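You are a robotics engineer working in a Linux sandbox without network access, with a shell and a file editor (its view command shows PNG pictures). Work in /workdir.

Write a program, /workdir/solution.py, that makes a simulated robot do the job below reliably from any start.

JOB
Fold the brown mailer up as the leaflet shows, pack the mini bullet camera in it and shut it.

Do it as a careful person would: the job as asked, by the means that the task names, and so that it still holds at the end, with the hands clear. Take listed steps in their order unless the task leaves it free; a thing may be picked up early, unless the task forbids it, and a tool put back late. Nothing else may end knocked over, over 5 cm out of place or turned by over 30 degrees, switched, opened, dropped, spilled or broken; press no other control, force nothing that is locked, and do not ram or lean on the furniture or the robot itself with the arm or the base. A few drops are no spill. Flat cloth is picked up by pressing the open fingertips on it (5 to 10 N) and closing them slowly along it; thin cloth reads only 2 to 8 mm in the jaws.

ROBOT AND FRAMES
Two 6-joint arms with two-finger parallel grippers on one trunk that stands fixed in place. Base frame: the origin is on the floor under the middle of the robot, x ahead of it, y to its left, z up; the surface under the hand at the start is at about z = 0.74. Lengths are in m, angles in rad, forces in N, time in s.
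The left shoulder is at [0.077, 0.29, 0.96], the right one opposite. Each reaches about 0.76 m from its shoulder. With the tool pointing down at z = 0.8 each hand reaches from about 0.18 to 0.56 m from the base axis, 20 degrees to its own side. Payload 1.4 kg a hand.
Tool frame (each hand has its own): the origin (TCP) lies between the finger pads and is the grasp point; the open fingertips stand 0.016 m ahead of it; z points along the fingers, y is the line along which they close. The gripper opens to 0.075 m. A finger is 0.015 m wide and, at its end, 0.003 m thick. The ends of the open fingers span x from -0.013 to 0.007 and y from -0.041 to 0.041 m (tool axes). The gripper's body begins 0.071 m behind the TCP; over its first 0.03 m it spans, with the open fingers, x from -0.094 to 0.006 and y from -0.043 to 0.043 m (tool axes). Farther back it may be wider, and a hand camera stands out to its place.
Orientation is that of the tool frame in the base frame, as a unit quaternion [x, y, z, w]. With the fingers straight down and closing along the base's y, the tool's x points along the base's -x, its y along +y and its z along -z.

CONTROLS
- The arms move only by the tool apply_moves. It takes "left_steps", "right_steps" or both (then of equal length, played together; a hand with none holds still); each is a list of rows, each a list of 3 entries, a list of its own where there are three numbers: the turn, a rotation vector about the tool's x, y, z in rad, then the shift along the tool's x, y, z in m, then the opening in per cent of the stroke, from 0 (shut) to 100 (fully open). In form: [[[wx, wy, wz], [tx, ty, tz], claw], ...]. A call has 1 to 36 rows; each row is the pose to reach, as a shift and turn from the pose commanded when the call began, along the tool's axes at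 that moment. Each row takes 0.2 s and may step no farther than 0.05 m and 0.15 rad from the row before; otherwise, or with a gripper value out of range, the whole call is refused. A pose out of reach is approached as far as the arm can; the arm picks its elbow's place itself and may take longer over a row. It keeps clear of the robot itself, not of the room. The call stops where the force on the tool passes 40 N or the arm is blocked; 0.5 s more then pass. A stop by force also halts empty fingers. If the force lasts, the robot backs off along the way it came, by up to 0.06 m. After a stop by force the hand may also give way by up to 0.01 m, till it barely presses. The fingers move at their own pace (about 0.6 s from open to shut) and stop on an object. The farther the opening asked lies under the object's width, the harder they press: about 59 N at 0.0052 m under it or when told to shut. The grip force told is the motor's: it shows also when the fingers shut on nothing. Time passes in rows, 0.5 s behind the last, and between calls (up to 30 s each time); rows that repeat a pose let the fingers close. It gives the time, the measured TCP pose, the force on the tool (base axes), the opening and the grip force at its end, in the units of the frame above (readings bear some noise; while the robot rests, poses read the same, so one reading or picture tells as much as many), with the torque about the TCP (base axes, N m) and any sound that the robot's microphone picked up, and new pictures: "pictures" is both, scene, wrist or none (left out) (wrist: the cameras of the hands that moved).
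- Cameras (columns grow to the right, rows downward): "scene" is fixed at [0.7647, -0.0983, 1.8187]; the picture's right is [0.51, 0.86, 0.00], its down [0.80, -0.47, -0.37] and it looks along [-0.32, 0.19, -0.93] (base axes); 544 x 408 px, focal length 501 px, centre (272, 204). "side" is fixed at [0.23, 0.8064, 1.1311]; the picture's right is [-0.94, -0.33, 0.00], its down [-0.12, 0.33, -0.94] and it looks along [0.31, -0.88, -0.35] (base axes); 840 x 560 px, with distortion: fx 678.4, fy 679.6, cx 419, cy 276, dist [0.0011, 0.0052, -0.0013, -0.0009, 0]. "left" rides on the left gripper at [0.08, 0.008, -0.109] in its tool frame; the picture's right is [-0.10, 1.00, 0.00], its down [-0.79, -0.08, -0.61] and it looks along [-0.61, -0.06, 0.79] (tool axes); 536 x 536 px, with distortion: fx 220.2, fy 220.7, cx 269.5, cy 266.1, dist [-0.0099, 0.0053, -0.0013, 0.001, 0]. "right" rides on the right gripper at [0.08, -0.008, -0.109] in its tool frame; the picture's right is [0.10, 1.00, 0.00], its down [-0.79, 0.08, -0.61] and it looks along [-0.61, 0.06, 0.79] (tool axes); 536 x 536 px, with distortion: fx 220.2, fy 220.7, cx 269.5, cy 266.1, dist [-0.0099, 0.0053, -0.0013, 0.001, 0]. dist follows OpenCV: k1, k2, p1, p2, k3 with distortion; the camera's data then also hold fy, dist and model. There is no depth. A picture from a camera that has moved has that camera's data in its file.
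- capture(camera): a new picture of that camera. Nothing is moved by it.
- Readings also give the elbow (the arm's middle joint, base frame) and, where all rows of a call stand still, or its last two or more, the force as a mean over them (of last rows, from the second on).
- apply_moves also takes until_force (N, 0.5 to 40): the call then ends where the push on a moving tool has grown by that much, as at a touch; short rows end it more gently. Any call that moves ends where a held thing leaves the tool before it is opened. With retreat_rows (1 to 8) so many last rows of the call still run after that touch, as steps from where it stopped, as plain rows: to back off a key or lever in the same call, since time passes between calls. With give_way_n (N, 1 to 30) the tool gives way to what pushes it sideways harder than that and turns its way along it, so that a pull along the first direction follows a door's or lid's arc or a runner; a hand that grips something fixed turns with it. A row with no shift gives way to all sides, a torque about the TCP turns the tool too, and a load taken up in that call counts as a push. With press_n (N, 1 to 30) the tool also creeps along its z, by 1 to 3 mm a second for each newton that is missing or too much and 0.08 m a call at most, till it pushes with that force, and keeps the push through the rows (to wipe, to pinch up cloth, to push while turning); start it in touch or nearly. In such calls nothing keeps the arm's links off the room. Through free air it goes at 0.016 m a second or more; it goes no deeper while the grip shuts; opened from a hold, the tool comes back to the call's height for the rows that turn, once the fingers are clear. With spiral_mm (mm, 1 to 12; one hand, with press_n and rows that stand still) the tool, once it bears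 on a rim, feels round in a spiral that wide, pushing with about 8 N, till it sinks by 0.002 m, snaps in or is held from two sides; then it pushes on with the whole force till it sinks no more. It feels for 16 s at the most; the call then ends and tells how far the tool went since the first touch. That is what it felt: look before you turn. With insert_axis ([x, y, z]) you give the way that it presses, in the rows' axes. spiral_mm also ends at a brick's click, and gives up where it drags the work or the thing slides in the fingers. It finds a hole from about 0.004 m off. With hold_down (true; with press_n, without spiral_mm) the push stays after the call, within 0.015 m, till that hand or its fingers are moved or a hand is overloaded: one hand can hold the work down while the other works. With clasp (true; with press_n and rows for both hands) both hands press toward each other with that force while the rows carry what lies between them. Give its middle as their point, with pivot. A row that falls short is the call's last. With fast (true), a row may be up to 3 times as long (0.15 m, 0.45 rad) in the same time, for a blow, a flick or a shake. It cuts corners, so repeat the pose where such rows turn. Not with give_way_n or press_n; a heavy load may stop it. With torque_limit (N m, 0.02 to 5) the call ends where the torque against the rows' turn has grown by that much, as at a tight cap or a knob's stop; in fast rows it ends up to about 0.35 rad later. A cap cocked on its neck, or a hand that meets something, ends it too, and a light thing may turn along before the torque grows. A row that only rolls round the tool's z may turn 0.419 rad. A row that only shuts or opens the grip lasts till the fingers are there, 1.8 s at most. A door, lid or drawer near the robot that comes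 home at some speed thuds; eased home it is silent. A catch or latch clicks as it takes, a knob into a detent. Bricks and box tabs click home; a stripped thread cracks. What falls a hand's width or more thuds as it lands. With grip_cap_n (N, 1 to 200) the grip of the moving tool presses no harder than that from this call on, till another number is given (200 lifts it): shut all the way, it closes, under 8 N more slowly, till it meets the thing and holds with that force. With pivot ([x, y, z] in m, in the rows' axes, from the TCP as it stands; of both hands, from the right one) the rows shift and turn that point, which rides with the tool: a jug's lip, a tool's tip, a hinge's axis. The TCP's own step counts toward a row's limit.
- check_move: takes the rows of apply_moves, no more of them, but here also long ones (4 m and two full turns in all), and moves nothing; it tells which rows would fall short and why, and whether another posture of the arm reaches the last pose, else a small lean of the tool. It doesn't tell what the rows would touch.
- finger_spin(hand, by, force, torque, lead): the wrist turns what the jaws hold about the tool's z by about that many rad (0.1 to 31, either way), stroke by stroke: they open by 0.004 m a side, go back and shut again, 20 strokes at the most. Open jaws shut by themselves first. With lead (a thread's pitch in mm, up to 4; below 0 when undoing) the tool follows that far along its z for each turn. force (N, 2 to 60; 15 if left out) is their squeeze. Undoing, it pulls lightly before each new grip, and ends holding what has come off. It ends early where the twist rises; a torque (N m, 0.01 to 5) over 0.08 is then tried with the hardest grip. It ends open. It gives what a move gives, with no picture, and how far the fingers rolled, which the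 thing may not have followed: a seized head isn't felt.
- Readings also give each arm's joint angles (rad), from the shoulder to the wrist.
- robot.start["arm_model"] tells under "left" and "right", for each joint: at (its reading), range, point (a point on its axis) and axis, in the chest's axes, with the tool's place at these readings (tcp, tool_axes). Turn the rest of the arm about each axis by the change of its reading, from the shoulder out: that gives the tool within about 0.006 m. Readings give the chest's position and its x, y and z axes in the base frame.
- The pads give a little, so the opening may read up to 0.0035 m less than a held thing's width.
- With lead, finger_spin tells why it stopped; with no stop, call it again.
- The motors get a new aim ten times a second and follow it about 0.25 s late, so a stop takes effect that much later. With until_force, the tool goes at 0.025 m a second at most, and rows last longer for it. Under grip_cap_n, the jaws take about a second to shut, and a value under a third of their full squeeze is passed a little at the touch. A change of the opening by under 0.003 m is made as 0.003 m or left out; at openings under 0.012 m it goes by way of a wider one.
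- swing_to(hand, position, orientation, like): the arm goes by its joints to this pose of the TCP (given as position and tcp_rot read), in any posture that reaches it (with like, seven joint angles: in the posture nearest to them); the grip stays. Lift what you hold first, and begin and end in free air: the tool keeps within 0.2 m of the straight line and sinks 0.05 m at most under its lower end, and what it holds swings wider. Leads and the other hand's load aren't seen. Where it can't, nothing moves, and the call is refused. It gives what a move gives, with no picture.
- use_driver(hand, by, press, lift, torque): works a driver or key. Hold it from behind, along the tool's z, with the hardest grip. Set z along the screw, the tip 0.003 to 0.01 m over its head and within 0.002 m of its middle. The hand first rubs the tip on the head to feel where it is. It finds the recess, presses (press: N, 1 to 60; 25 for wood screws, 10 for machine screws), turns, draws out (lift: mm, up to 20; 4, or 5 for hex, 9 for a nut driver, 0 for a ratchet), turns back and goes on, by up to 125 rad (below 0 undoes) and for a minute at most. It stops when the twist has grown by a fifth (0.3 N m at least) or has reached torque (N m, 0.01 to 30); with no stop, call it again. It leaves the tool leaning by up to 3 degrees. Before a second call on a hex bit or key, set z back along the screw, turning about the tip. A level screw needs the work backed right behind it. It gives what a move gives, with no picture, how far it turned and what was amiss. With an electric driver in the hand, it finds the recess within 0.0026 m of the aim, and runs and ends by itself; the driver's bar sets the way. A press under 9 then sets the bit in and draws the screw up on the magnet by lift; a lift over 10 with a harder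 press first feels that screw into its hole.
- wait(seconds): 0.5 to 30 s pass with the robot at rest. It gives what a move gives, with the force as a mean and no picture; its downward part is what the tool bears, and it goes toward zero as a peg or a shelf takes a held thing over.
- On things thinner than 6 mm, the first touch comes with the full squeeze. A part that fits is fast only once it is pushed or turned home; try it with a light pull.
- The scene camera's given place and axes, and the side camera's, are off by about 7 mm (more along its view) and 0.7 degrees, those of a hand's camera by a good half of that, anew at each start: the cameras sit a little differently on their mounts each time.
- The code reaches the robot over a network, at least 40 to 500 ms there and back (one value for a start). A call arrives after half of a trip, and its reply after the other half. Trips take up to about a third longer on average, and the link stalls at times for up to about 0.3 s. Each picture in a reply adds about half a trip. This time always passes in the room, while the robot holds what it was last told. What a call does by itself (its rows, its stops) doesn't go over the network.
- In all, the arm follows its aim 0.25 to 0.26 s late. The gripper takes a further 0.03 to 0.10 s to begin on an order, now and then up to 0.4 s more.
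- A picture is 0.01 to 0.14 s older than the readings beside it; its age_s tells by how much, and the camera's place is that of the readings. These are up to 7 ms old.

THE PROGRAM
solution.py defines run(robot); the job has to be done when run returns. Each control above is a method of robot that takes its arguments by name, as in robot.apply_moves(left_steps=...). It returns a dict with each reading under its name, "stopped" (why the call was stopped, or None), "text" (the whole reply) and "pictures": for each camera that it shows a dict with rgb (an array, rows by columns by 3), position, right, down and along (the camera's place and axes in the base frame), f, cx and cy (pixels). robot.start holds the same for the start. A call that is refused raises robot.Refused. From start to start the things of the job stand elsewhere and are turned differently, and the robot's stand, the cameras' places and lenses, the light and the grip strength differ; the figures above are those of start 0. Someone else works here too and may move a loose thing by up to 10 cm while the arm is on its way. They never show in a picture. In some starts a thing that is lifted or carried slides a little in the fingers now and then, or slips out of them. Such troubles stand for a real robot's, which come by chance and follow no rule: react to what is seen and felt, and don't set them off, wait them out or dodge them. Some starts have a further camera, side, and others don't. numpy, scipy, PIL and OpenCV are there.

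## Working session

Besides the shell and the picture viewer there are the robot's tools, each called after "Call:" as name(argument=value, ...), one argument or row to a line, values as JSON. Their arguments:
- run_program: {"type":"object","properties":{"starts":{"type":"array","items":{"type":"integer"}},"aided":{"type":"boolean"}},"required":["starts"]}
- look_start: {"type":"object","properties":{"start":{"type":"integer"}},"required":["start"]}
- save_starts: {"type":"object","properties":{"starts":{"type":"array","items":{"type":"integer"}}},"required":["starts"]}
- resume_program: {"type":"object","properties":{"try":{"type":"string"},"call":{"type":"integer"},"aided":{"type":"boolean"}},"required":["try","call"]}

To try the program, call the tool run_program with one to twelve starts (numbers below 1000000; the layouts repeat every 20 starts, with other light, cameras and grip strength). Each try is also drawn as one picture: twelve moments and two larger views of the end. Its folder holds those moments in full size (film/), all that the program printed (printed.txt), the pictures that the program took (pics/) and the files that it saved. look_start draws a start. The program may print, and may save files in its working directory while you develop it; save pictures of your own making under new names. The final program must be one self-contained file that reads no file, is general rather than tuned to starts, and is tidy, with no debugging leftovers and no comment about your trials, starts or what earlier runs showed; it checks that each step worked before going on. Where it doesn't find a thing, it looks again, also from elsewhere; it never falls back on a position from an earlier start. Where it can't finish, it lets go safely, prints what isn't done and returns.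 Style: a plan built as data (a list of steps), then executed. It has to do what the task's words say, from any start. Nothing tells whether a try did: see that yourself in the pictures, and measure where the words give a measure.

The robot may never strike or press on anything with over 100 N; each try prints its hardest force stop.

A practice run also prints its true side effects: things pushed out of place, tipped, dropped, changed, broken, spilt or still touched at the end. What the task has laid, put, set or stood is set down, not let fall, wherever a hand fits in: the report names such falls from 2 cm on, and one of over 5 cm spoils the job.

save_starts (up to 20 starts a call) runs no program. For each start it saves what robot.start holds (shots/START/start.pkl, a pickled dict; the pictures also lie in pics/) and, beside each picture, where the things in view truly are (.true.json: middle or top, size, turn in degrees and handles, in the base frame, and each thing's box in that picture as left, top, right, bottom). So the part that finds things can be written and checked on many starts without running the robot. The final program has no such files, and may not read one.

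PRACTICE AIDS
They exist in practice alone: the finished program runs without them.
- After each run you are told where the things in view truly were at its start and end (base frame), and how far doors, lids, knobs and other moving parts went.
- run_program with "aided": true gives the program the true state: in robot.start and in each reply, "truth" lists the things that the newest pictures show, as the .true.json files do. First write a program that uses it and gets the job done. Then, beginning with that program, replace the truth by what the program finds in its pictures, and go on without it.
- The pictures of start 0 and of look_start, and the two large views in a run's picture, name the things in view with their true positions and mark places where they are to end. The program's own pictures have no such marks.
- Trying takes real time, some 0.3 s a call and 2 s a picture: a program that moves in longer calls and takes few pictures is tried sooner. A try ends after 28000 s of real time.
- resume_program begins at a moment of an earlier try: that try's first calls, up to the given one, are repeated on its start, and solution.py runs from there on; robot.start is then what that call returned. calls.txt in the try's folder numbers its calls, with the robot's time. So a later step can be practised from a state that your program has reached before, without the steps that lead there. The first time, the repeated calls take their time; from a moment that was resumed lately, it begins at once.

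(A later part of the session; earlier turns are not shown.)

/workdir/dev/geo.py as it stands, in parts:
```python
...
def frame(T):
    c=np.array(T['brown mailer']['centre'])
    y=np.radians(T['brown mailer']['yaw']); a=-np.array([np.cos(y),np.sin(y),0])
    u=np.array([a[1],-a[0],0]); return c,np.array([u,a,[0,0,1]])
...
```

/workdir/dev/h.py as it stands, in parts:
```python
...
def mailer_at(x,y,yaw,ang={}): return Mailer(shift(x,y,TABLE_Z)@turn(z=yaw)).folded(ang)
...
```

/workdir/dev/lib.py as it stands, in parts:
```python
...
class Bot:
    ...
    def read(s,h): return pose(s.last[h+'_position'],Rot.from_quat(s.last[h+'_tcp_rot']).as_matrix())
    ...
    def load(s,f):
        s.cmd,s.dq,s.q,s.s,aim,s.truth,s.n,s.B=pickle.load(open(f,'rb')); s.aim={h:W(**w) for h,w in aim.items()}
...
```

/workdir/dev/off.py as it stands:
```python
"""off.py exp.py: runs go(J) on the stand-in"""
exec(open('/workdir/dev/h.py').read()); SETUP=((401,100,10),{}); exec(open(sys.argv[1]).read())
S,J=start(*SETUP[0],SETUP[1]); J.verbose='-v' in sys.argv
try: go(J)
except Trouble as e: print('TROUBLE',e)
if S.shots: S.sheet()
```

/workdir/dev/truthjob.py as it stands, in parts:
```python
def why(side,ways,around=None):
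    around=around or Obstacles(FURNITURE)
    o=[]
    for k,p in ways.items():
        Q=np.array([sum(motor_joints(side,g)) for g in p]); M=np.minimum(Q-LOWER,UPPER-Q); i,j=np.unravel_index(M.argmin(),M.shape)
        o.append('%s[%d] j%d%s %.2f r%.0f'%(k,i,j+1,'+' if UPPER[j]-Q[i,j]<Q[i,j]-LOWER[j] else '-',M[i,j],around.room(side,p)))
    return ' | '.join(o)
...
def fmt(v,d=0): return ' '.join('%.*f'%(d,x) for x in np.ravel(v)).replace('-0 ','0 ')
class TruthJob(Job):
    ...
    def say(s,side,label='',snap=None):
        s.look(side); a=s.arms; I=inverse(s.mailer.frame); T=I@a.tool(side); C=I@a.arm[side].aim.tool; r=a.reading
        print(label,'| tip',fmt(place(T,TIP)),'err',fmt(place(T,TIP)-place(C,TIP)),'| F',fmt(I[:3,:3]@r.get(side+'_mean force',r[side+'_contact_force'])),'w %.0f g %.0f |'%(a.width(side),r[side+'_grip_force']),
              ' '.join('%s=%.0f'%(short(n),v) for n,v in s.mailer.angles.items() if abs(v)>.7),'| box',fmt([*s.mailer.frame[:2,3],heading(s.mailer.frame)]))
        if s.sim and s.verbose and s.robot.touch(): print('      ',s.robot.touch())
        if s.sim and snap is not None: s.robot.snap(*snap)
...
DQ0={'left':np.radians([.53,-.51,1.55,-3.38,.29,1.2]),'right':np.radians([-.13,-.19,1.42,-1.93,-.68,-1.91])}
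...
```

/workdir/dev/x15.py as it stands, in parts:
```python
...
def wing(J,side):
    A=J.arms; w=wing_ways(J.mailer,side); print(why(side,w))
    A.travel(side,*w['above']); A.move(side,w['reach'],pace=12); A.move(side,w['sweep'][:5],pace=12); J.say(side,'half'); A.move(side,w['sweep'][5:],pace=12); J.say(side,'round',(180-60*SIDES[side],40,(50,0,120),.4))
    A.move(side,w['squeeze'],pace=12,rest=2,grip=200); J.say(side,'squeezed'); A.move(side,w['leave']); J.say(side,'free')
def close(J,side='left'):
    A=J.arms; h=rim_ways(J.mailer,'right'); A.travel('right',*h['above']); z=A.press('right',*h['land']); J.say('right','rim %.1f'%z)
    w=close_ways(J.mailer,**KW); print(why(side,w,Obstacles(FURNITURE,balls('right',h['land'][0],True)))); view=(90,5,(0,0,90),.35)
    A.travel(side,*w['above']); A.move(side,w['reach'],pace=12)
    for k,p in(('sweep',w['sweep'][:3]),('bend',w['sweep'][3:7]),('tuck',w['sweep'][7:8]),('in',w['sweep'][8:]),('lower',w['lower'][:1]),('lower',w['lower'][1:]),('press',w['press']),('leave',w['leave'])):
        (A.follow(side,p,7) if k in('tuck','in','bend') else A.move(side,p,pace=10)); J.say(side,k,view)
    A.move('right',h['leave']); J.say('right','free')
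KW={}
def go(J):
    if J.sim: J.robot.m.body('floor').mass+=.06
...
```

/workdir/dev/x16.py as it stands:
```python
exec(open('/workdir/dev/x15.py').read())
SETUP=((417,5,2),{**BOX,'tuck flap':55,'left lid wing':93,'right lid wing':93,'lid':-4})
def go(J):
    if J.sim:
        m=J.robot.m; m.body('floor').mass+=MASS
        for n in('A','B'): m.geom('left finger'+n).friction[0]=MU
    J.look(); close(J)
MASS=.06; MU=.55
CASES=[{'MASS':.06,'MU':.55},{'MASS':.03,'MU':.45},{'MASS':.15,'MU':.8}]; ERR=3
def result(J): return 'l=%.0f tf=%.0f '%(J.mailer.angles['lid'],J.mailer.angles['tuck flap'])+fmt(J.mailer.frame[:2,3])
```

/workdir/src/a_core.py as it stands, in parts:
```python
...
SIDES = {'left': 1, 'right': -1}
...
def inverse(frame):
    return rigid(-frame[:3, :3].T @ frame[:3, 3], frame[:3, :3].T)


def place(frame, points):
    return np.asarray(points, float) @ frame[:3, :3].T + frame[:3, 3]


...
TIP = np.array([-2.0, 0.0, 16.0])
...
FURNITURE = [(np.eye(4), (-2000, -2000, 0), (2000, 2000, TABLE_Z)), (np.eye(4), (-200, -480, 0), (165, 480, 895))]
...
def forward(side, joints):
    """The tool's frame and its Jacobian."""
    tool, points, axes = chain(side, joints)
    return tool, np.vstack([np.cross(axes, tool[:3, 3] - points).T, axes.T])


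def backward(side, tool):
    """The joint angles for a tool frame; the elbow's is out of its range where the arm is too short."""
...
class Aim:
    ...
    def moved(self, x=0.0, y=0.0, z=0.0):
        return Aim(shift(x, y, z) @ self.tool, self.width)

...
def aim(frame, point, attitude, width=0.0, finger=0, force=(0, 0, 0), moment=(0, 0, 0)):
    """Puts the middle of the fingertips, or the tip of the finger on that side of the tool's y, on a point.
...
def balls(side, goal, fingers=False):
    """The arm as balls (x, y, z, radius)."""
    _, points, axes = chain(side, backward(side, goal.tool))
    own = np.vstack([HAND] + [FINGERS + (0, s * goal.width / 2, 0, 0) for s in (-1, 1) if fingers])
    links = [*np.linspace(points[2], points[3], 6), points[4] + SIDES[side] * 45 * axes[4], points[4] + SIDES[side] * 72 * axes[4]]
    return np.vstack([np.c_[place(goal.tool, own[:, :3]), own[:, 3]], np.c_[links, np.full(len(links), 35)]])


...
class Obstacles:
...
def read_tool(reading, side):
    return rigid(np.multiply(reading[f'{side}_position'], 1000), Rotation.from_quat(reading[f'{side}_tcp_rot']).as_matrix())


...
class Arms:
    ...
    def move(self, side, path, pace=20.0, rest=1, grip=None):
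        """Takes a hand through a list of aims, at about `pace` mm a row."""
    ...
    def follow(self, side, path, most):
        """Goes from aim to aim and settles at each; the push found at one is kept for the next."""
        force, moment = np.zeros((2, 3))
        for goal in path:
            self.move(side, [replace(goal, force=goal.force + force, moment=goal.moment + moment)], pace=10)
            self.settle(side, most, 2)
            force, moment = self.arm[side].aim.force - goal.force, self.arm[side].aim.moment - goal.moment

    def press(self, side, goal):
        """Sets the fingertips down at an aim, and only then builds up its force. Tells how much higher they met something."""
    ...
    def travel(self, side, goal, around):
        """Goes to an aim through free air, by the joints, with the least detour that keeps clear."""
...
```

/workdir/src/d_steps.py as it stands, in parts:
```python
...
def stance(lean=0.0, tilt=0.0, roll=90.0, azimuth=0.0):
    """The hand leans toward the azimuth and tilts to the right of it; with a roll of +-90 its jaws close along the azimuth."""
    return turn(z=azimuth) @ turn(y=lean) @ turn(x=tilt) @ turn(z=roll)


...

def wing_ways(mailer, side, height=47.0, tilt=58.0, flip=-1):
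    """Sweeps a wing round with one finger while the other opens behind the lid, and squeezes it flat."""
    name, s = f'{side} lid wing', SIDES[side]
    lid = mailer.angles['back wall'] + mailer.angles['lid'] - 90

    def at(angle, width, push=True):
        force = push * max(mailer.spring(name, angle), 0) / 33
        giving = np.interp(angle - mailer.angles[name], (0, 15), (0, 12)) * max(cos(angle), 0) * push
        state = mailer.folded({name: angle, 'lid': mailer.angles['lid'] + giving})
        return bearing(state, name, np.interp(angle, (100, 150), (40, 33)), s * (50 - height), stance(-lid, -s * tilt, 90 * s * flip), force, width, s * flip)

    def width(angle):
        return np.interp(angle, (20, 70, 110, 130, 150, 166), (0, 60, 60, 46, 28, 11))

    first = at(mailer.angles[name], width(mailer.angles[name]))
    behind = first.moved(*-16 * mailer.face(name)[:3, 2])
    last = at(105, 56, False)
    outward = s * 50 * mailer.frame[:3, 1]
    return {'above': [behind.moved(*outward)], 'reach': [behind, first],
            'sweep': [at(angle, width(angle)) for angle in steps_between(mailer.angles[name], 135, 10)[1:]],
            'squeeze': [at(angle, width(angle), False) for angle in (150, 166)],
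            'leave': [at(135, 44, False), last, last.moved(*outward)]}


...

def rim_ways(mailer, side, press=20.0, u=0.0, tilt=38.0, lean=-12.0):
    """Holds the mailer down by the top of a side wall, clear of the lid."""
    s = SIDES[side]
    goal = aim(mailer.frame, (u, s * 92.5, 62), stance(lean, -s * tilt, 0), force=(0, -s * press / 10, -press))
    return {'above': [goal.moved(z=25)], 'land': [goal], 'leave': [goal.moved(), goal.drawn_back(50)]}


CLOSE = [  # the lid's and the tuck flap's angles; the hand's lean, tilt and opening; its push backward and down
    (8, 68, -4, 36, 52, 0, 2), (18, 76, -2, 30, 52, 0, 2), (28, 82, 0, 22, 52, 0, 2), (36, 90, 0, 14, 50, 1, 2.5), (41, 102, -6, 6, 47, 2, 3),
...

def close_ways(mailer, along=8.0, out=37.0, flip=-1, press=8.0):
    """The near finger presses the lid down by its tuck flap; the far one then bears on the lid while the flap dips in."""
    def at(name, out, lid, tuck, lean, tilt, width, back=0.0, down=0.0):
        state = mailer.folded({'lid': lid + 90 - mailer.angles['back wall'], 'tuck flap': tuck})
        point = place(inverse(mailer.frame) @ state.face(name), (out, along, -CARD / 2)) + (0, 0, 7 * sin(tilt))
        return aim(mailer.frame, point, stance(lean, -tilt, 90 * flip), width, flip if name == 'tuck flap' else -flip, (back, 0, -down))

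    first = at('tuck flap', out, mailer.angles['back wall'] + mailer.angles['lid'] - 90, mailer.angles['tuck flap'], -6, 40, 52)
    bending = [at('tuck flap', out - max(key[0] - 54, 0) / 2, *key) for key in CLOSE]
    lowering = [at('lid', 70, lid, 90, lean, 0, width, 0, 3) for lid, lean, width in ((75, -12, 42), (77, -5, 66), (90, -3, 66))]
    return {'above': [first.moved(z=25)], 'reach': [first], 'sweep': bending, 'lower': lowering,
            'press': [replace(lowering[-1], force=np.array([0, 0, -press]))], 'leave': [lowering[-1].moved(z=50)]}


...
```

```bash
cd /workdir
python3 - <<'E'
exec(open('/workdir/dev/h.py').read())
L=pickle.load(open('/workdir/runs/052_start0/log.pkl','rb')); M=mailer_at(417,5,3); I=inverse(M.frame)
for e in L[:12]:
    if e['k']=='capture': continue
    o=e['o']; T=forward('right',backward('right',read_tool(o,'right'))+DQ0['right'])[0]; a=e['arm']['right']['aim']
    print(e['n'],e['k'],'tip',fmt(place(I@T,TIP),1),'aim',fmt(place(I@a['tool'],TIP),1),'Faim',fmt(a['force']),'F',fmt(o['right_contact_force']))
E
ls runs/052_start0/pics | head -30
```

```text
497 apply_moves tip -1.5 -93.1 84.7 aim -0.0 -92.5 87.0 Faim 0 0 0 F 0 0 1
498 apply_moves tip -0.2 -92.8 70.6 aim -0.0 -92.5 71.0 Faim 0 0 0 F 1 0 2
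499 apply_moves tip -2.9 -92.9 55.3 aim -0.0 -92.5 56.0 Faim 0 0 0 F 0 -1 2
500 apply_moves tip -38.2 -123.3 -3.7 aim -0.0 -92.5 52.3 Faim 0 2 -20 F -2 -1 6
503 apply_moves tip -38.2 -123.3 -3.7 aim -0.0 -92.5 52.3 Faim 0 2 -20 F -2 0 6
504 apply_moves tip -38.2 -123.3 -3.7 aim -0.0 -92.5 52.3 Faim 0 2 -20 F -2 -1 5
505 apply_moves tip -38.2 -123.3 -3.7 aim -0.0 -92.5 52.3 Faim 0 2 -20 F -2 0 6
562_side.json
562_side.png
563_scene.json
563_scene.png
564_side.json
564_side.png
569_scene.json
569_scene.png
570_side.json
570_side.png
574_scene.json
574_scene.png
575_side.json
575_side.png
584_scene.json
584_scene.png
585_side.json
585_side.png
589_scene.json
589_scene.png
590_side.json
590_side.png
597_scene.json
597_scene.png
598_side.json
598_side.png
600_scene.json
600_scene.png
601_side.json
601_side.png
```

```bash
cd /workdir; python3 - <<'E'
s=open('src/d_steps.py').read()
a=s.index('def rim_ways('); b=s.index('CLOSE = [')
s=s[:a]+'''def rim_ways(mailer, side, press=20.0, u=8.0, tilt=22.0, lean=-8.0):
    """Holds the mailer down by the top of a side wall, beside the lid's wing."""
    s = SIDES[side]
    goal = aim(mailer.frame, (u, s * 91, 62), stance(lean, -s * tilt, 0), 7, force=(0, -s * press / 8, -press))
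    beside = goal.moved(*s * 25 * mailer.frame[:3, 1] + (0, 0, 22))
    return {'above': [beside], 'land': [goal], 'leave': [goal.moved(), beside]}


'''+s[b:]
s=s.replace("def close_ways(mailer, along=8.0,","def close_ways(mailer, along=30.0,").replace("height=47.0, tilt=58.0, flip=-1","height=45.0, tilt=67.0, flip=-1")
open('src/d_steps.py','w').write(s)
s=open('dev/x15.py').read()
a=s.index('def close(');b=s.index('KW={}')
s=s[:a]+'''def close(J,side='left'):
    A=J.arms; w=close_ways(J.mailer,**KW); view=(90,5,(0,0,90),.35)
    A.travel(side,*w['above']); A.move(side,w['reach'],pace=12); A.move(side,w['sweep'][:4],pace=10); J.say(side,'half')
    h=rim_ways(J.mailer,'right'); A.travel('right',*h['above']); z=A.press('right',*h['land']); J.say('right','rim %.1f'%z)
    w=close_ways(J.mailer,**KW); print(why(side,w,Obstacles(FURNITURE,balls('right',h['land'][0],True))))
    for k,p in(('bend',w['sweep'][4:7]),('tuck',w['sweep'][7:8]),('in',w['sweep'][8:]),('lower',w['lower'][:1]),('lower',w['lower'][1:]),('press',w['press']),('leave',w['leave'])):
        (A.follow(side,p,7) if k in('tuck','in','bend') else A.move(side,p,pace=10)); J.say(side,k,view)
    A.move('right',h['leave']); J.say('right','free')
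'''+s[b:]
open('dev/x15.py','w').write(s)
E
python3 dev/off.py dev/x16.py 2>&1 | sed -E 's/ (l|r)(fe|be|ow|wt|iw|lw)=[0-9]+//g' | cut -c1-300 | head -12; python3 dev/mc.py dev/x16.py 3
```

```text
half | tip -8 28 127 err 5 -2 2 | F -7 6 1 w 50 g 1 | fw=88 bw=91 l=28 tf=99 | box 417 5 2
rim -3.2 | tip 10 -91 62 err -1 1 3 | F 1 -3 19 w 7 g 0 | fw=89 bw=91 l=28 tf=100 | box 416 5 1
above[0] j4+ 0.98 r128 | reach[0] j5- 0.99 r113 | sweep[3] j4+ 0.59 r20 | lower[1] j4+ 0.65 r16 | press[0] j4+ 0.67 r16 | leave[0] j4+ 0.50 r24
bend | tip -19 29 99 err -2 0 -0 | F -2 -1 -1 w 39 g 1 | fw=89 bw=89 l=53 tf=111 | box 416 6 1
tuck | tip -23 29 91 err -1 1 0 | F -3 0 -1 w 38 g 2 | fw=89 bw=88 l=60 tf=111 | box 417 7 0
in | tip -34 29 71 err -1 2 -1 | F -7 5 4 w 39 g 2 | fw=89 bw=90 l=74 tf=101 | box 418 7 -0
lower | tip -35 28 73 err 4 0 -2 | F -5 6 2 w 42 g 1 | fw=88 bw=91 l=75 tf=100 | box 418 7 -0
lower | tip -51 27 55 err 2 0 -4 | F -6 5 2 w 66 g 0 | fw=89 bw=91 l=92 tf=87 | box 418 7 -0
press | tip -51 27 55 err 2 0 -4 | F -6 5 7 w 66 g 0 | fw=89 bw=91 l=92 tf=87 | box 418 7 -0
leave | tip -54 25 110 err -1 -2 1 | F -1 1 -3 w 66 g 0 | fw=89 bw=91 l=90 tf=89 | box 418 8 -0
free | tip 11 -119 85 err 0 0 1 | F 1 1 -3 w 7 g 0 | fw=88 bw=91 l=90 tf=90 | box 418 8 -0
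{'MASS': 0.06, 'MU': 0.55} e=0 0 -0 | l=90 tf=90 418 8 
{'MASS': 0.06, 'MU': 0.55} e=0 3 -1 | l=89 tf=91 417 10 
{'MASS': 0.06, 'MU': 0.55} e=-1 -1 1 | l=90 tf=89 415 6 
{'MASS': 0.03, 'MU': 0.45} e=0 0 -0 | l=89 tf=91 416 7 
{'MASS': 0.03, 'MU': 0.45} e=0 3 -1 | l=89 tf=91 417 10 
{'MASS': 0.03, 'MU': 0.45} e=-1 -1 1 | l=90 tf=89 415 6 
{'MASS': 0.15, 'MU': 0.8} e=0 0 -0 | l=89 tf=90 417 7 
{'MASS': 0.15, 'MU': 0.8} e=0 3 -1 | l=89 tf=90 416 10 
{'MASS': 0.15, 'MU': 0.8} e=-1 -1 1 | l=90 tf=89 415 7 
```

```bash
cd /workdir && ls -la . dev src | head -150
```

```text
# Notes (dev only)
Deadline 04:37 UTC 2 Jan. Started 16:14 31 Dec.
.:
total 100
drwxr-xr-x  9 agent agent  4096 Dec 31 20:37 .
drwxr-xr-x 22 root  root   4096 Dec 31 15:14 ..
drwxr-xr-x  2 agent agent  4096 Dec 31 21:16 __pycache__
drwxr-xr-x  2 agent agent  4096 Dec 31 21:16 dev
drwxr-xr-x  2 agent agent  4096 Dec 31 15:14 pics
drwxr-xr-x 54 agent agent  4096 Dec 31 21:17 runs
drwxr-xr-x 22 agent agent  4096 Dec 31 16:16 shots
-rw-r--r--  1 agent agent 57046 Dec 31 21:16 solution.py
drwxr-xr-x  2 agent agent  4096 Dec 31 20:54 src
drwxr-xr-x  3 agent agent  4096 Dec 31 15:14 start0

dev:
total 56556
drwxr-xr-x 2 agent agent     4096 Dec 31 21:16 .
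drwxr-xr-x 9 agent agent     4096 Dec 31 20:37 ..
-rw-r--r-- 1 agent agent     1014 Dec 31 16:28 a3.py
-rw-r--r-- 1 agent agent     3496 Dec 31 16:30 a4.py
-rw-r--r-- 1 agent agent     1214 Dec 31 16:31 a5.py
-rw-r--r-- 1 agent agent      386 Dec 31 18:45 build.py
-rw-r--r-- 1 agent agent      944 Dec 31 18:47 crop.py
-rw-r--r-- 1 agent agent     1301 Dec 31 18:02 dry.py
-rw-r--r-- 1 agent agent      787 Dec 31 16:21 e1.py
-rw-r--r-- 1 agent agent      845 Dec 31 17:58 e10.py
-rw-r--r-- 1 agent agent     1293 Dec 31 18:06 e11.py
-rw-r--r-- 1 agent agent      994 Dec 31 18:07 e12.py
-rw-r--r-- 1 agent agent     1210 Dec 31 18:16 e13.py
-rw-r--r-- 1 agent agent      881 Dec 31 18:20 e14.py
-rw-r--r-- 1 agent agent      655 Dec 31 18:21 e15.py
-rw-r--r-- 1 agent agent      689 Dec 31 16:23 e2.py
-rw-r--r-- 1 agent agent      817 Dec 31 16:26 e3.py
-rw-r--r-- 1 agent agent      833 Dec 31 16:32 e4.py
-rw-r--r-- 1 agent agent      883 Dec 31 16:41 e5.py
-rw-r--r-- 1 agent agent      769 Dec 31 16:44 e6.py
-rw-r--r-- 1 agent agent      941 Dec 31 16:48 e7.py
-rw-r--r-- 1 agent agent     1170 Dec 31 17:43 e8.py
-rw-r--r-- 1 agent agent     1137 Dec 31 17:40 e9.py
-rw-r--r-- 1 agent agent 42518958 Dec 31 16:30 fits.pkl
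-rw-r--r-- 1 agent agent     1050 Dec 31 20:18 g1.py
-rw-r--r-- 1 agent agent     1178 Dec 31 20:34 g2.py
-rw-r--r-- 1 agent agent      654 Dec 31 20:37 g3.py
-rw-r--r-- 1 agent agent      867 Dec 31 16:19 geo.py
-rw-r--r-- 1 agent agent  1686784 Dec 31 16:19 grip.png
-rw-r--r-- 1 agent agent     2012 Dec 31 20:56 h.py
-rw-r--r-- 1 agent agent      700 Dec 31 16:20 kin0.py
-rw-r--r-- 1 agent agent  1313897 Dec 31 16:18 leaf.png
-rw-r--r-- 1 agent agent     1139 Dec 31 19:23 lg.py
-rw-r--r-- 1 agent agent      475 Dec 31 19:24 lg2.py
-rw-r--r-- 1 agent agent     7412 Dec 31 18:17 lib.py
-rw-r--r-- 1 agent agent     7914 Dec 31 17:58 lib1.py
-rw-r--r-- 1 agent agent    83092 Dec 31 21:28 m.png
-rw-r--r-- 1 agent agent     1206 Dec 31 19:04 mc.py
-rwxr-xr-x 1 agent agent       94 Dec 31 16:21 mk.sh
-rw-r--r-- 1 agent agent      714 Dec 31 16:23 mont.py
-rw-r--r-- 1 agent agent      275 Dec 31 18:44 off.py
-rw-r--r-- 1 agent agent  1102862 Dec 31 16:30 ortho.png
-rw-r--r-- 1 agent agent  1357916 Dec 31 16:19 rect.png
-rw-r--r-- 1 agent agent  3271869 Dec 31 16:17 scenes0.png
-rw-r--r-- 1 agent agent  2999446 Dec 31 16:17 scenes1.png
-rw-r--r-- 1 agent agent  3287458 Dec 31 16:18 sides.png
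-rw-r--r-- 1 agent agent    11903 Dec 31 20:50 sim.py
-rw-r--r-- 1 agent agent      737 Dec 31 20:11 st.py
-rw-r--r-- 1 agent agent     2307 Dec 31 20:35 state.pkl
-rw-r--r-- 1 agent agent      690 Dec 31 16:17 sum.py
-rw-r--r-- 1 agent agent      510 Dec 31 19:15 t1.py
-rw-r--r-- 1 agent agent     3880 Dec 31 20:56 truthjob.py
-rw-r--r-- 1 agent agent      725 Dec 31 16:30 vis.py
-rw-r--r-- 1 agent agent      181 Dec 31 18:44 x1.py
-rw-r--r-- 1 agent agent      853 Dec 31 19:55 x10.py
-rw-r--r-- 1 agent agent      630 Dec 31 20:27 x11.py
-rw-r--r-- 1 agent agent      537 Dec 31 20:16 x12.py
-rw-r--r-- 1 agent agent      288 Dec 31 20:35 x13.py
-rw-r--r-- 1 agent agent     1859 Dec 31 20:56 x14.py
-rw-r--r-- 1 agent agent     2571 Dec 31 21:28 x15.py
-rw-r--r-- 1 agent agent      509 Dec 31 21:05 x16.py
-rw-r--r-- 1 agent agent     4112 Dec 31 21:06 x17.py
-rw-r--r-- 1 agent agent       79 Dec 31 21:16 x18.py
-rw-r--r-- 1 agent agent      584 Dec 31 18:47 x2.py
-rw-r--r-- 1 agent agent      898 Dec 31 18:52 x3.py
-rw-r--r-- 1 agent agent      595 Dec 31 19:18 x4.py
-rw-r--r-- 1 agent agent      551 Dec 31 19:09 x5.py
-rw-r--r-- 1 agent agent     1047 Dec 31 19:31 x6.py
-rw-r--r-- 1 agent agent      126 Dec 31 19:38 x7.py
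-rw-r--r-- 1 agent agent      584 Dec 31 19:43 x8.py
-rw-r--r-- 1 agent agent      280 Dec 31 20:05 x9.py

src:
total 56
drwxr-xr-x 2 agent agent  4096 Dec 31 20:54 .
drwxr-xr-x 9 agent agent  4096 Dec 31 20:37 ..
-rw-r--r-- 1 agent agent 20878 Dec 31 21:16 a_core.py
-rw-r--r-- 1 agent agent 23547 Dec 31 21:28 d_steps.py
```

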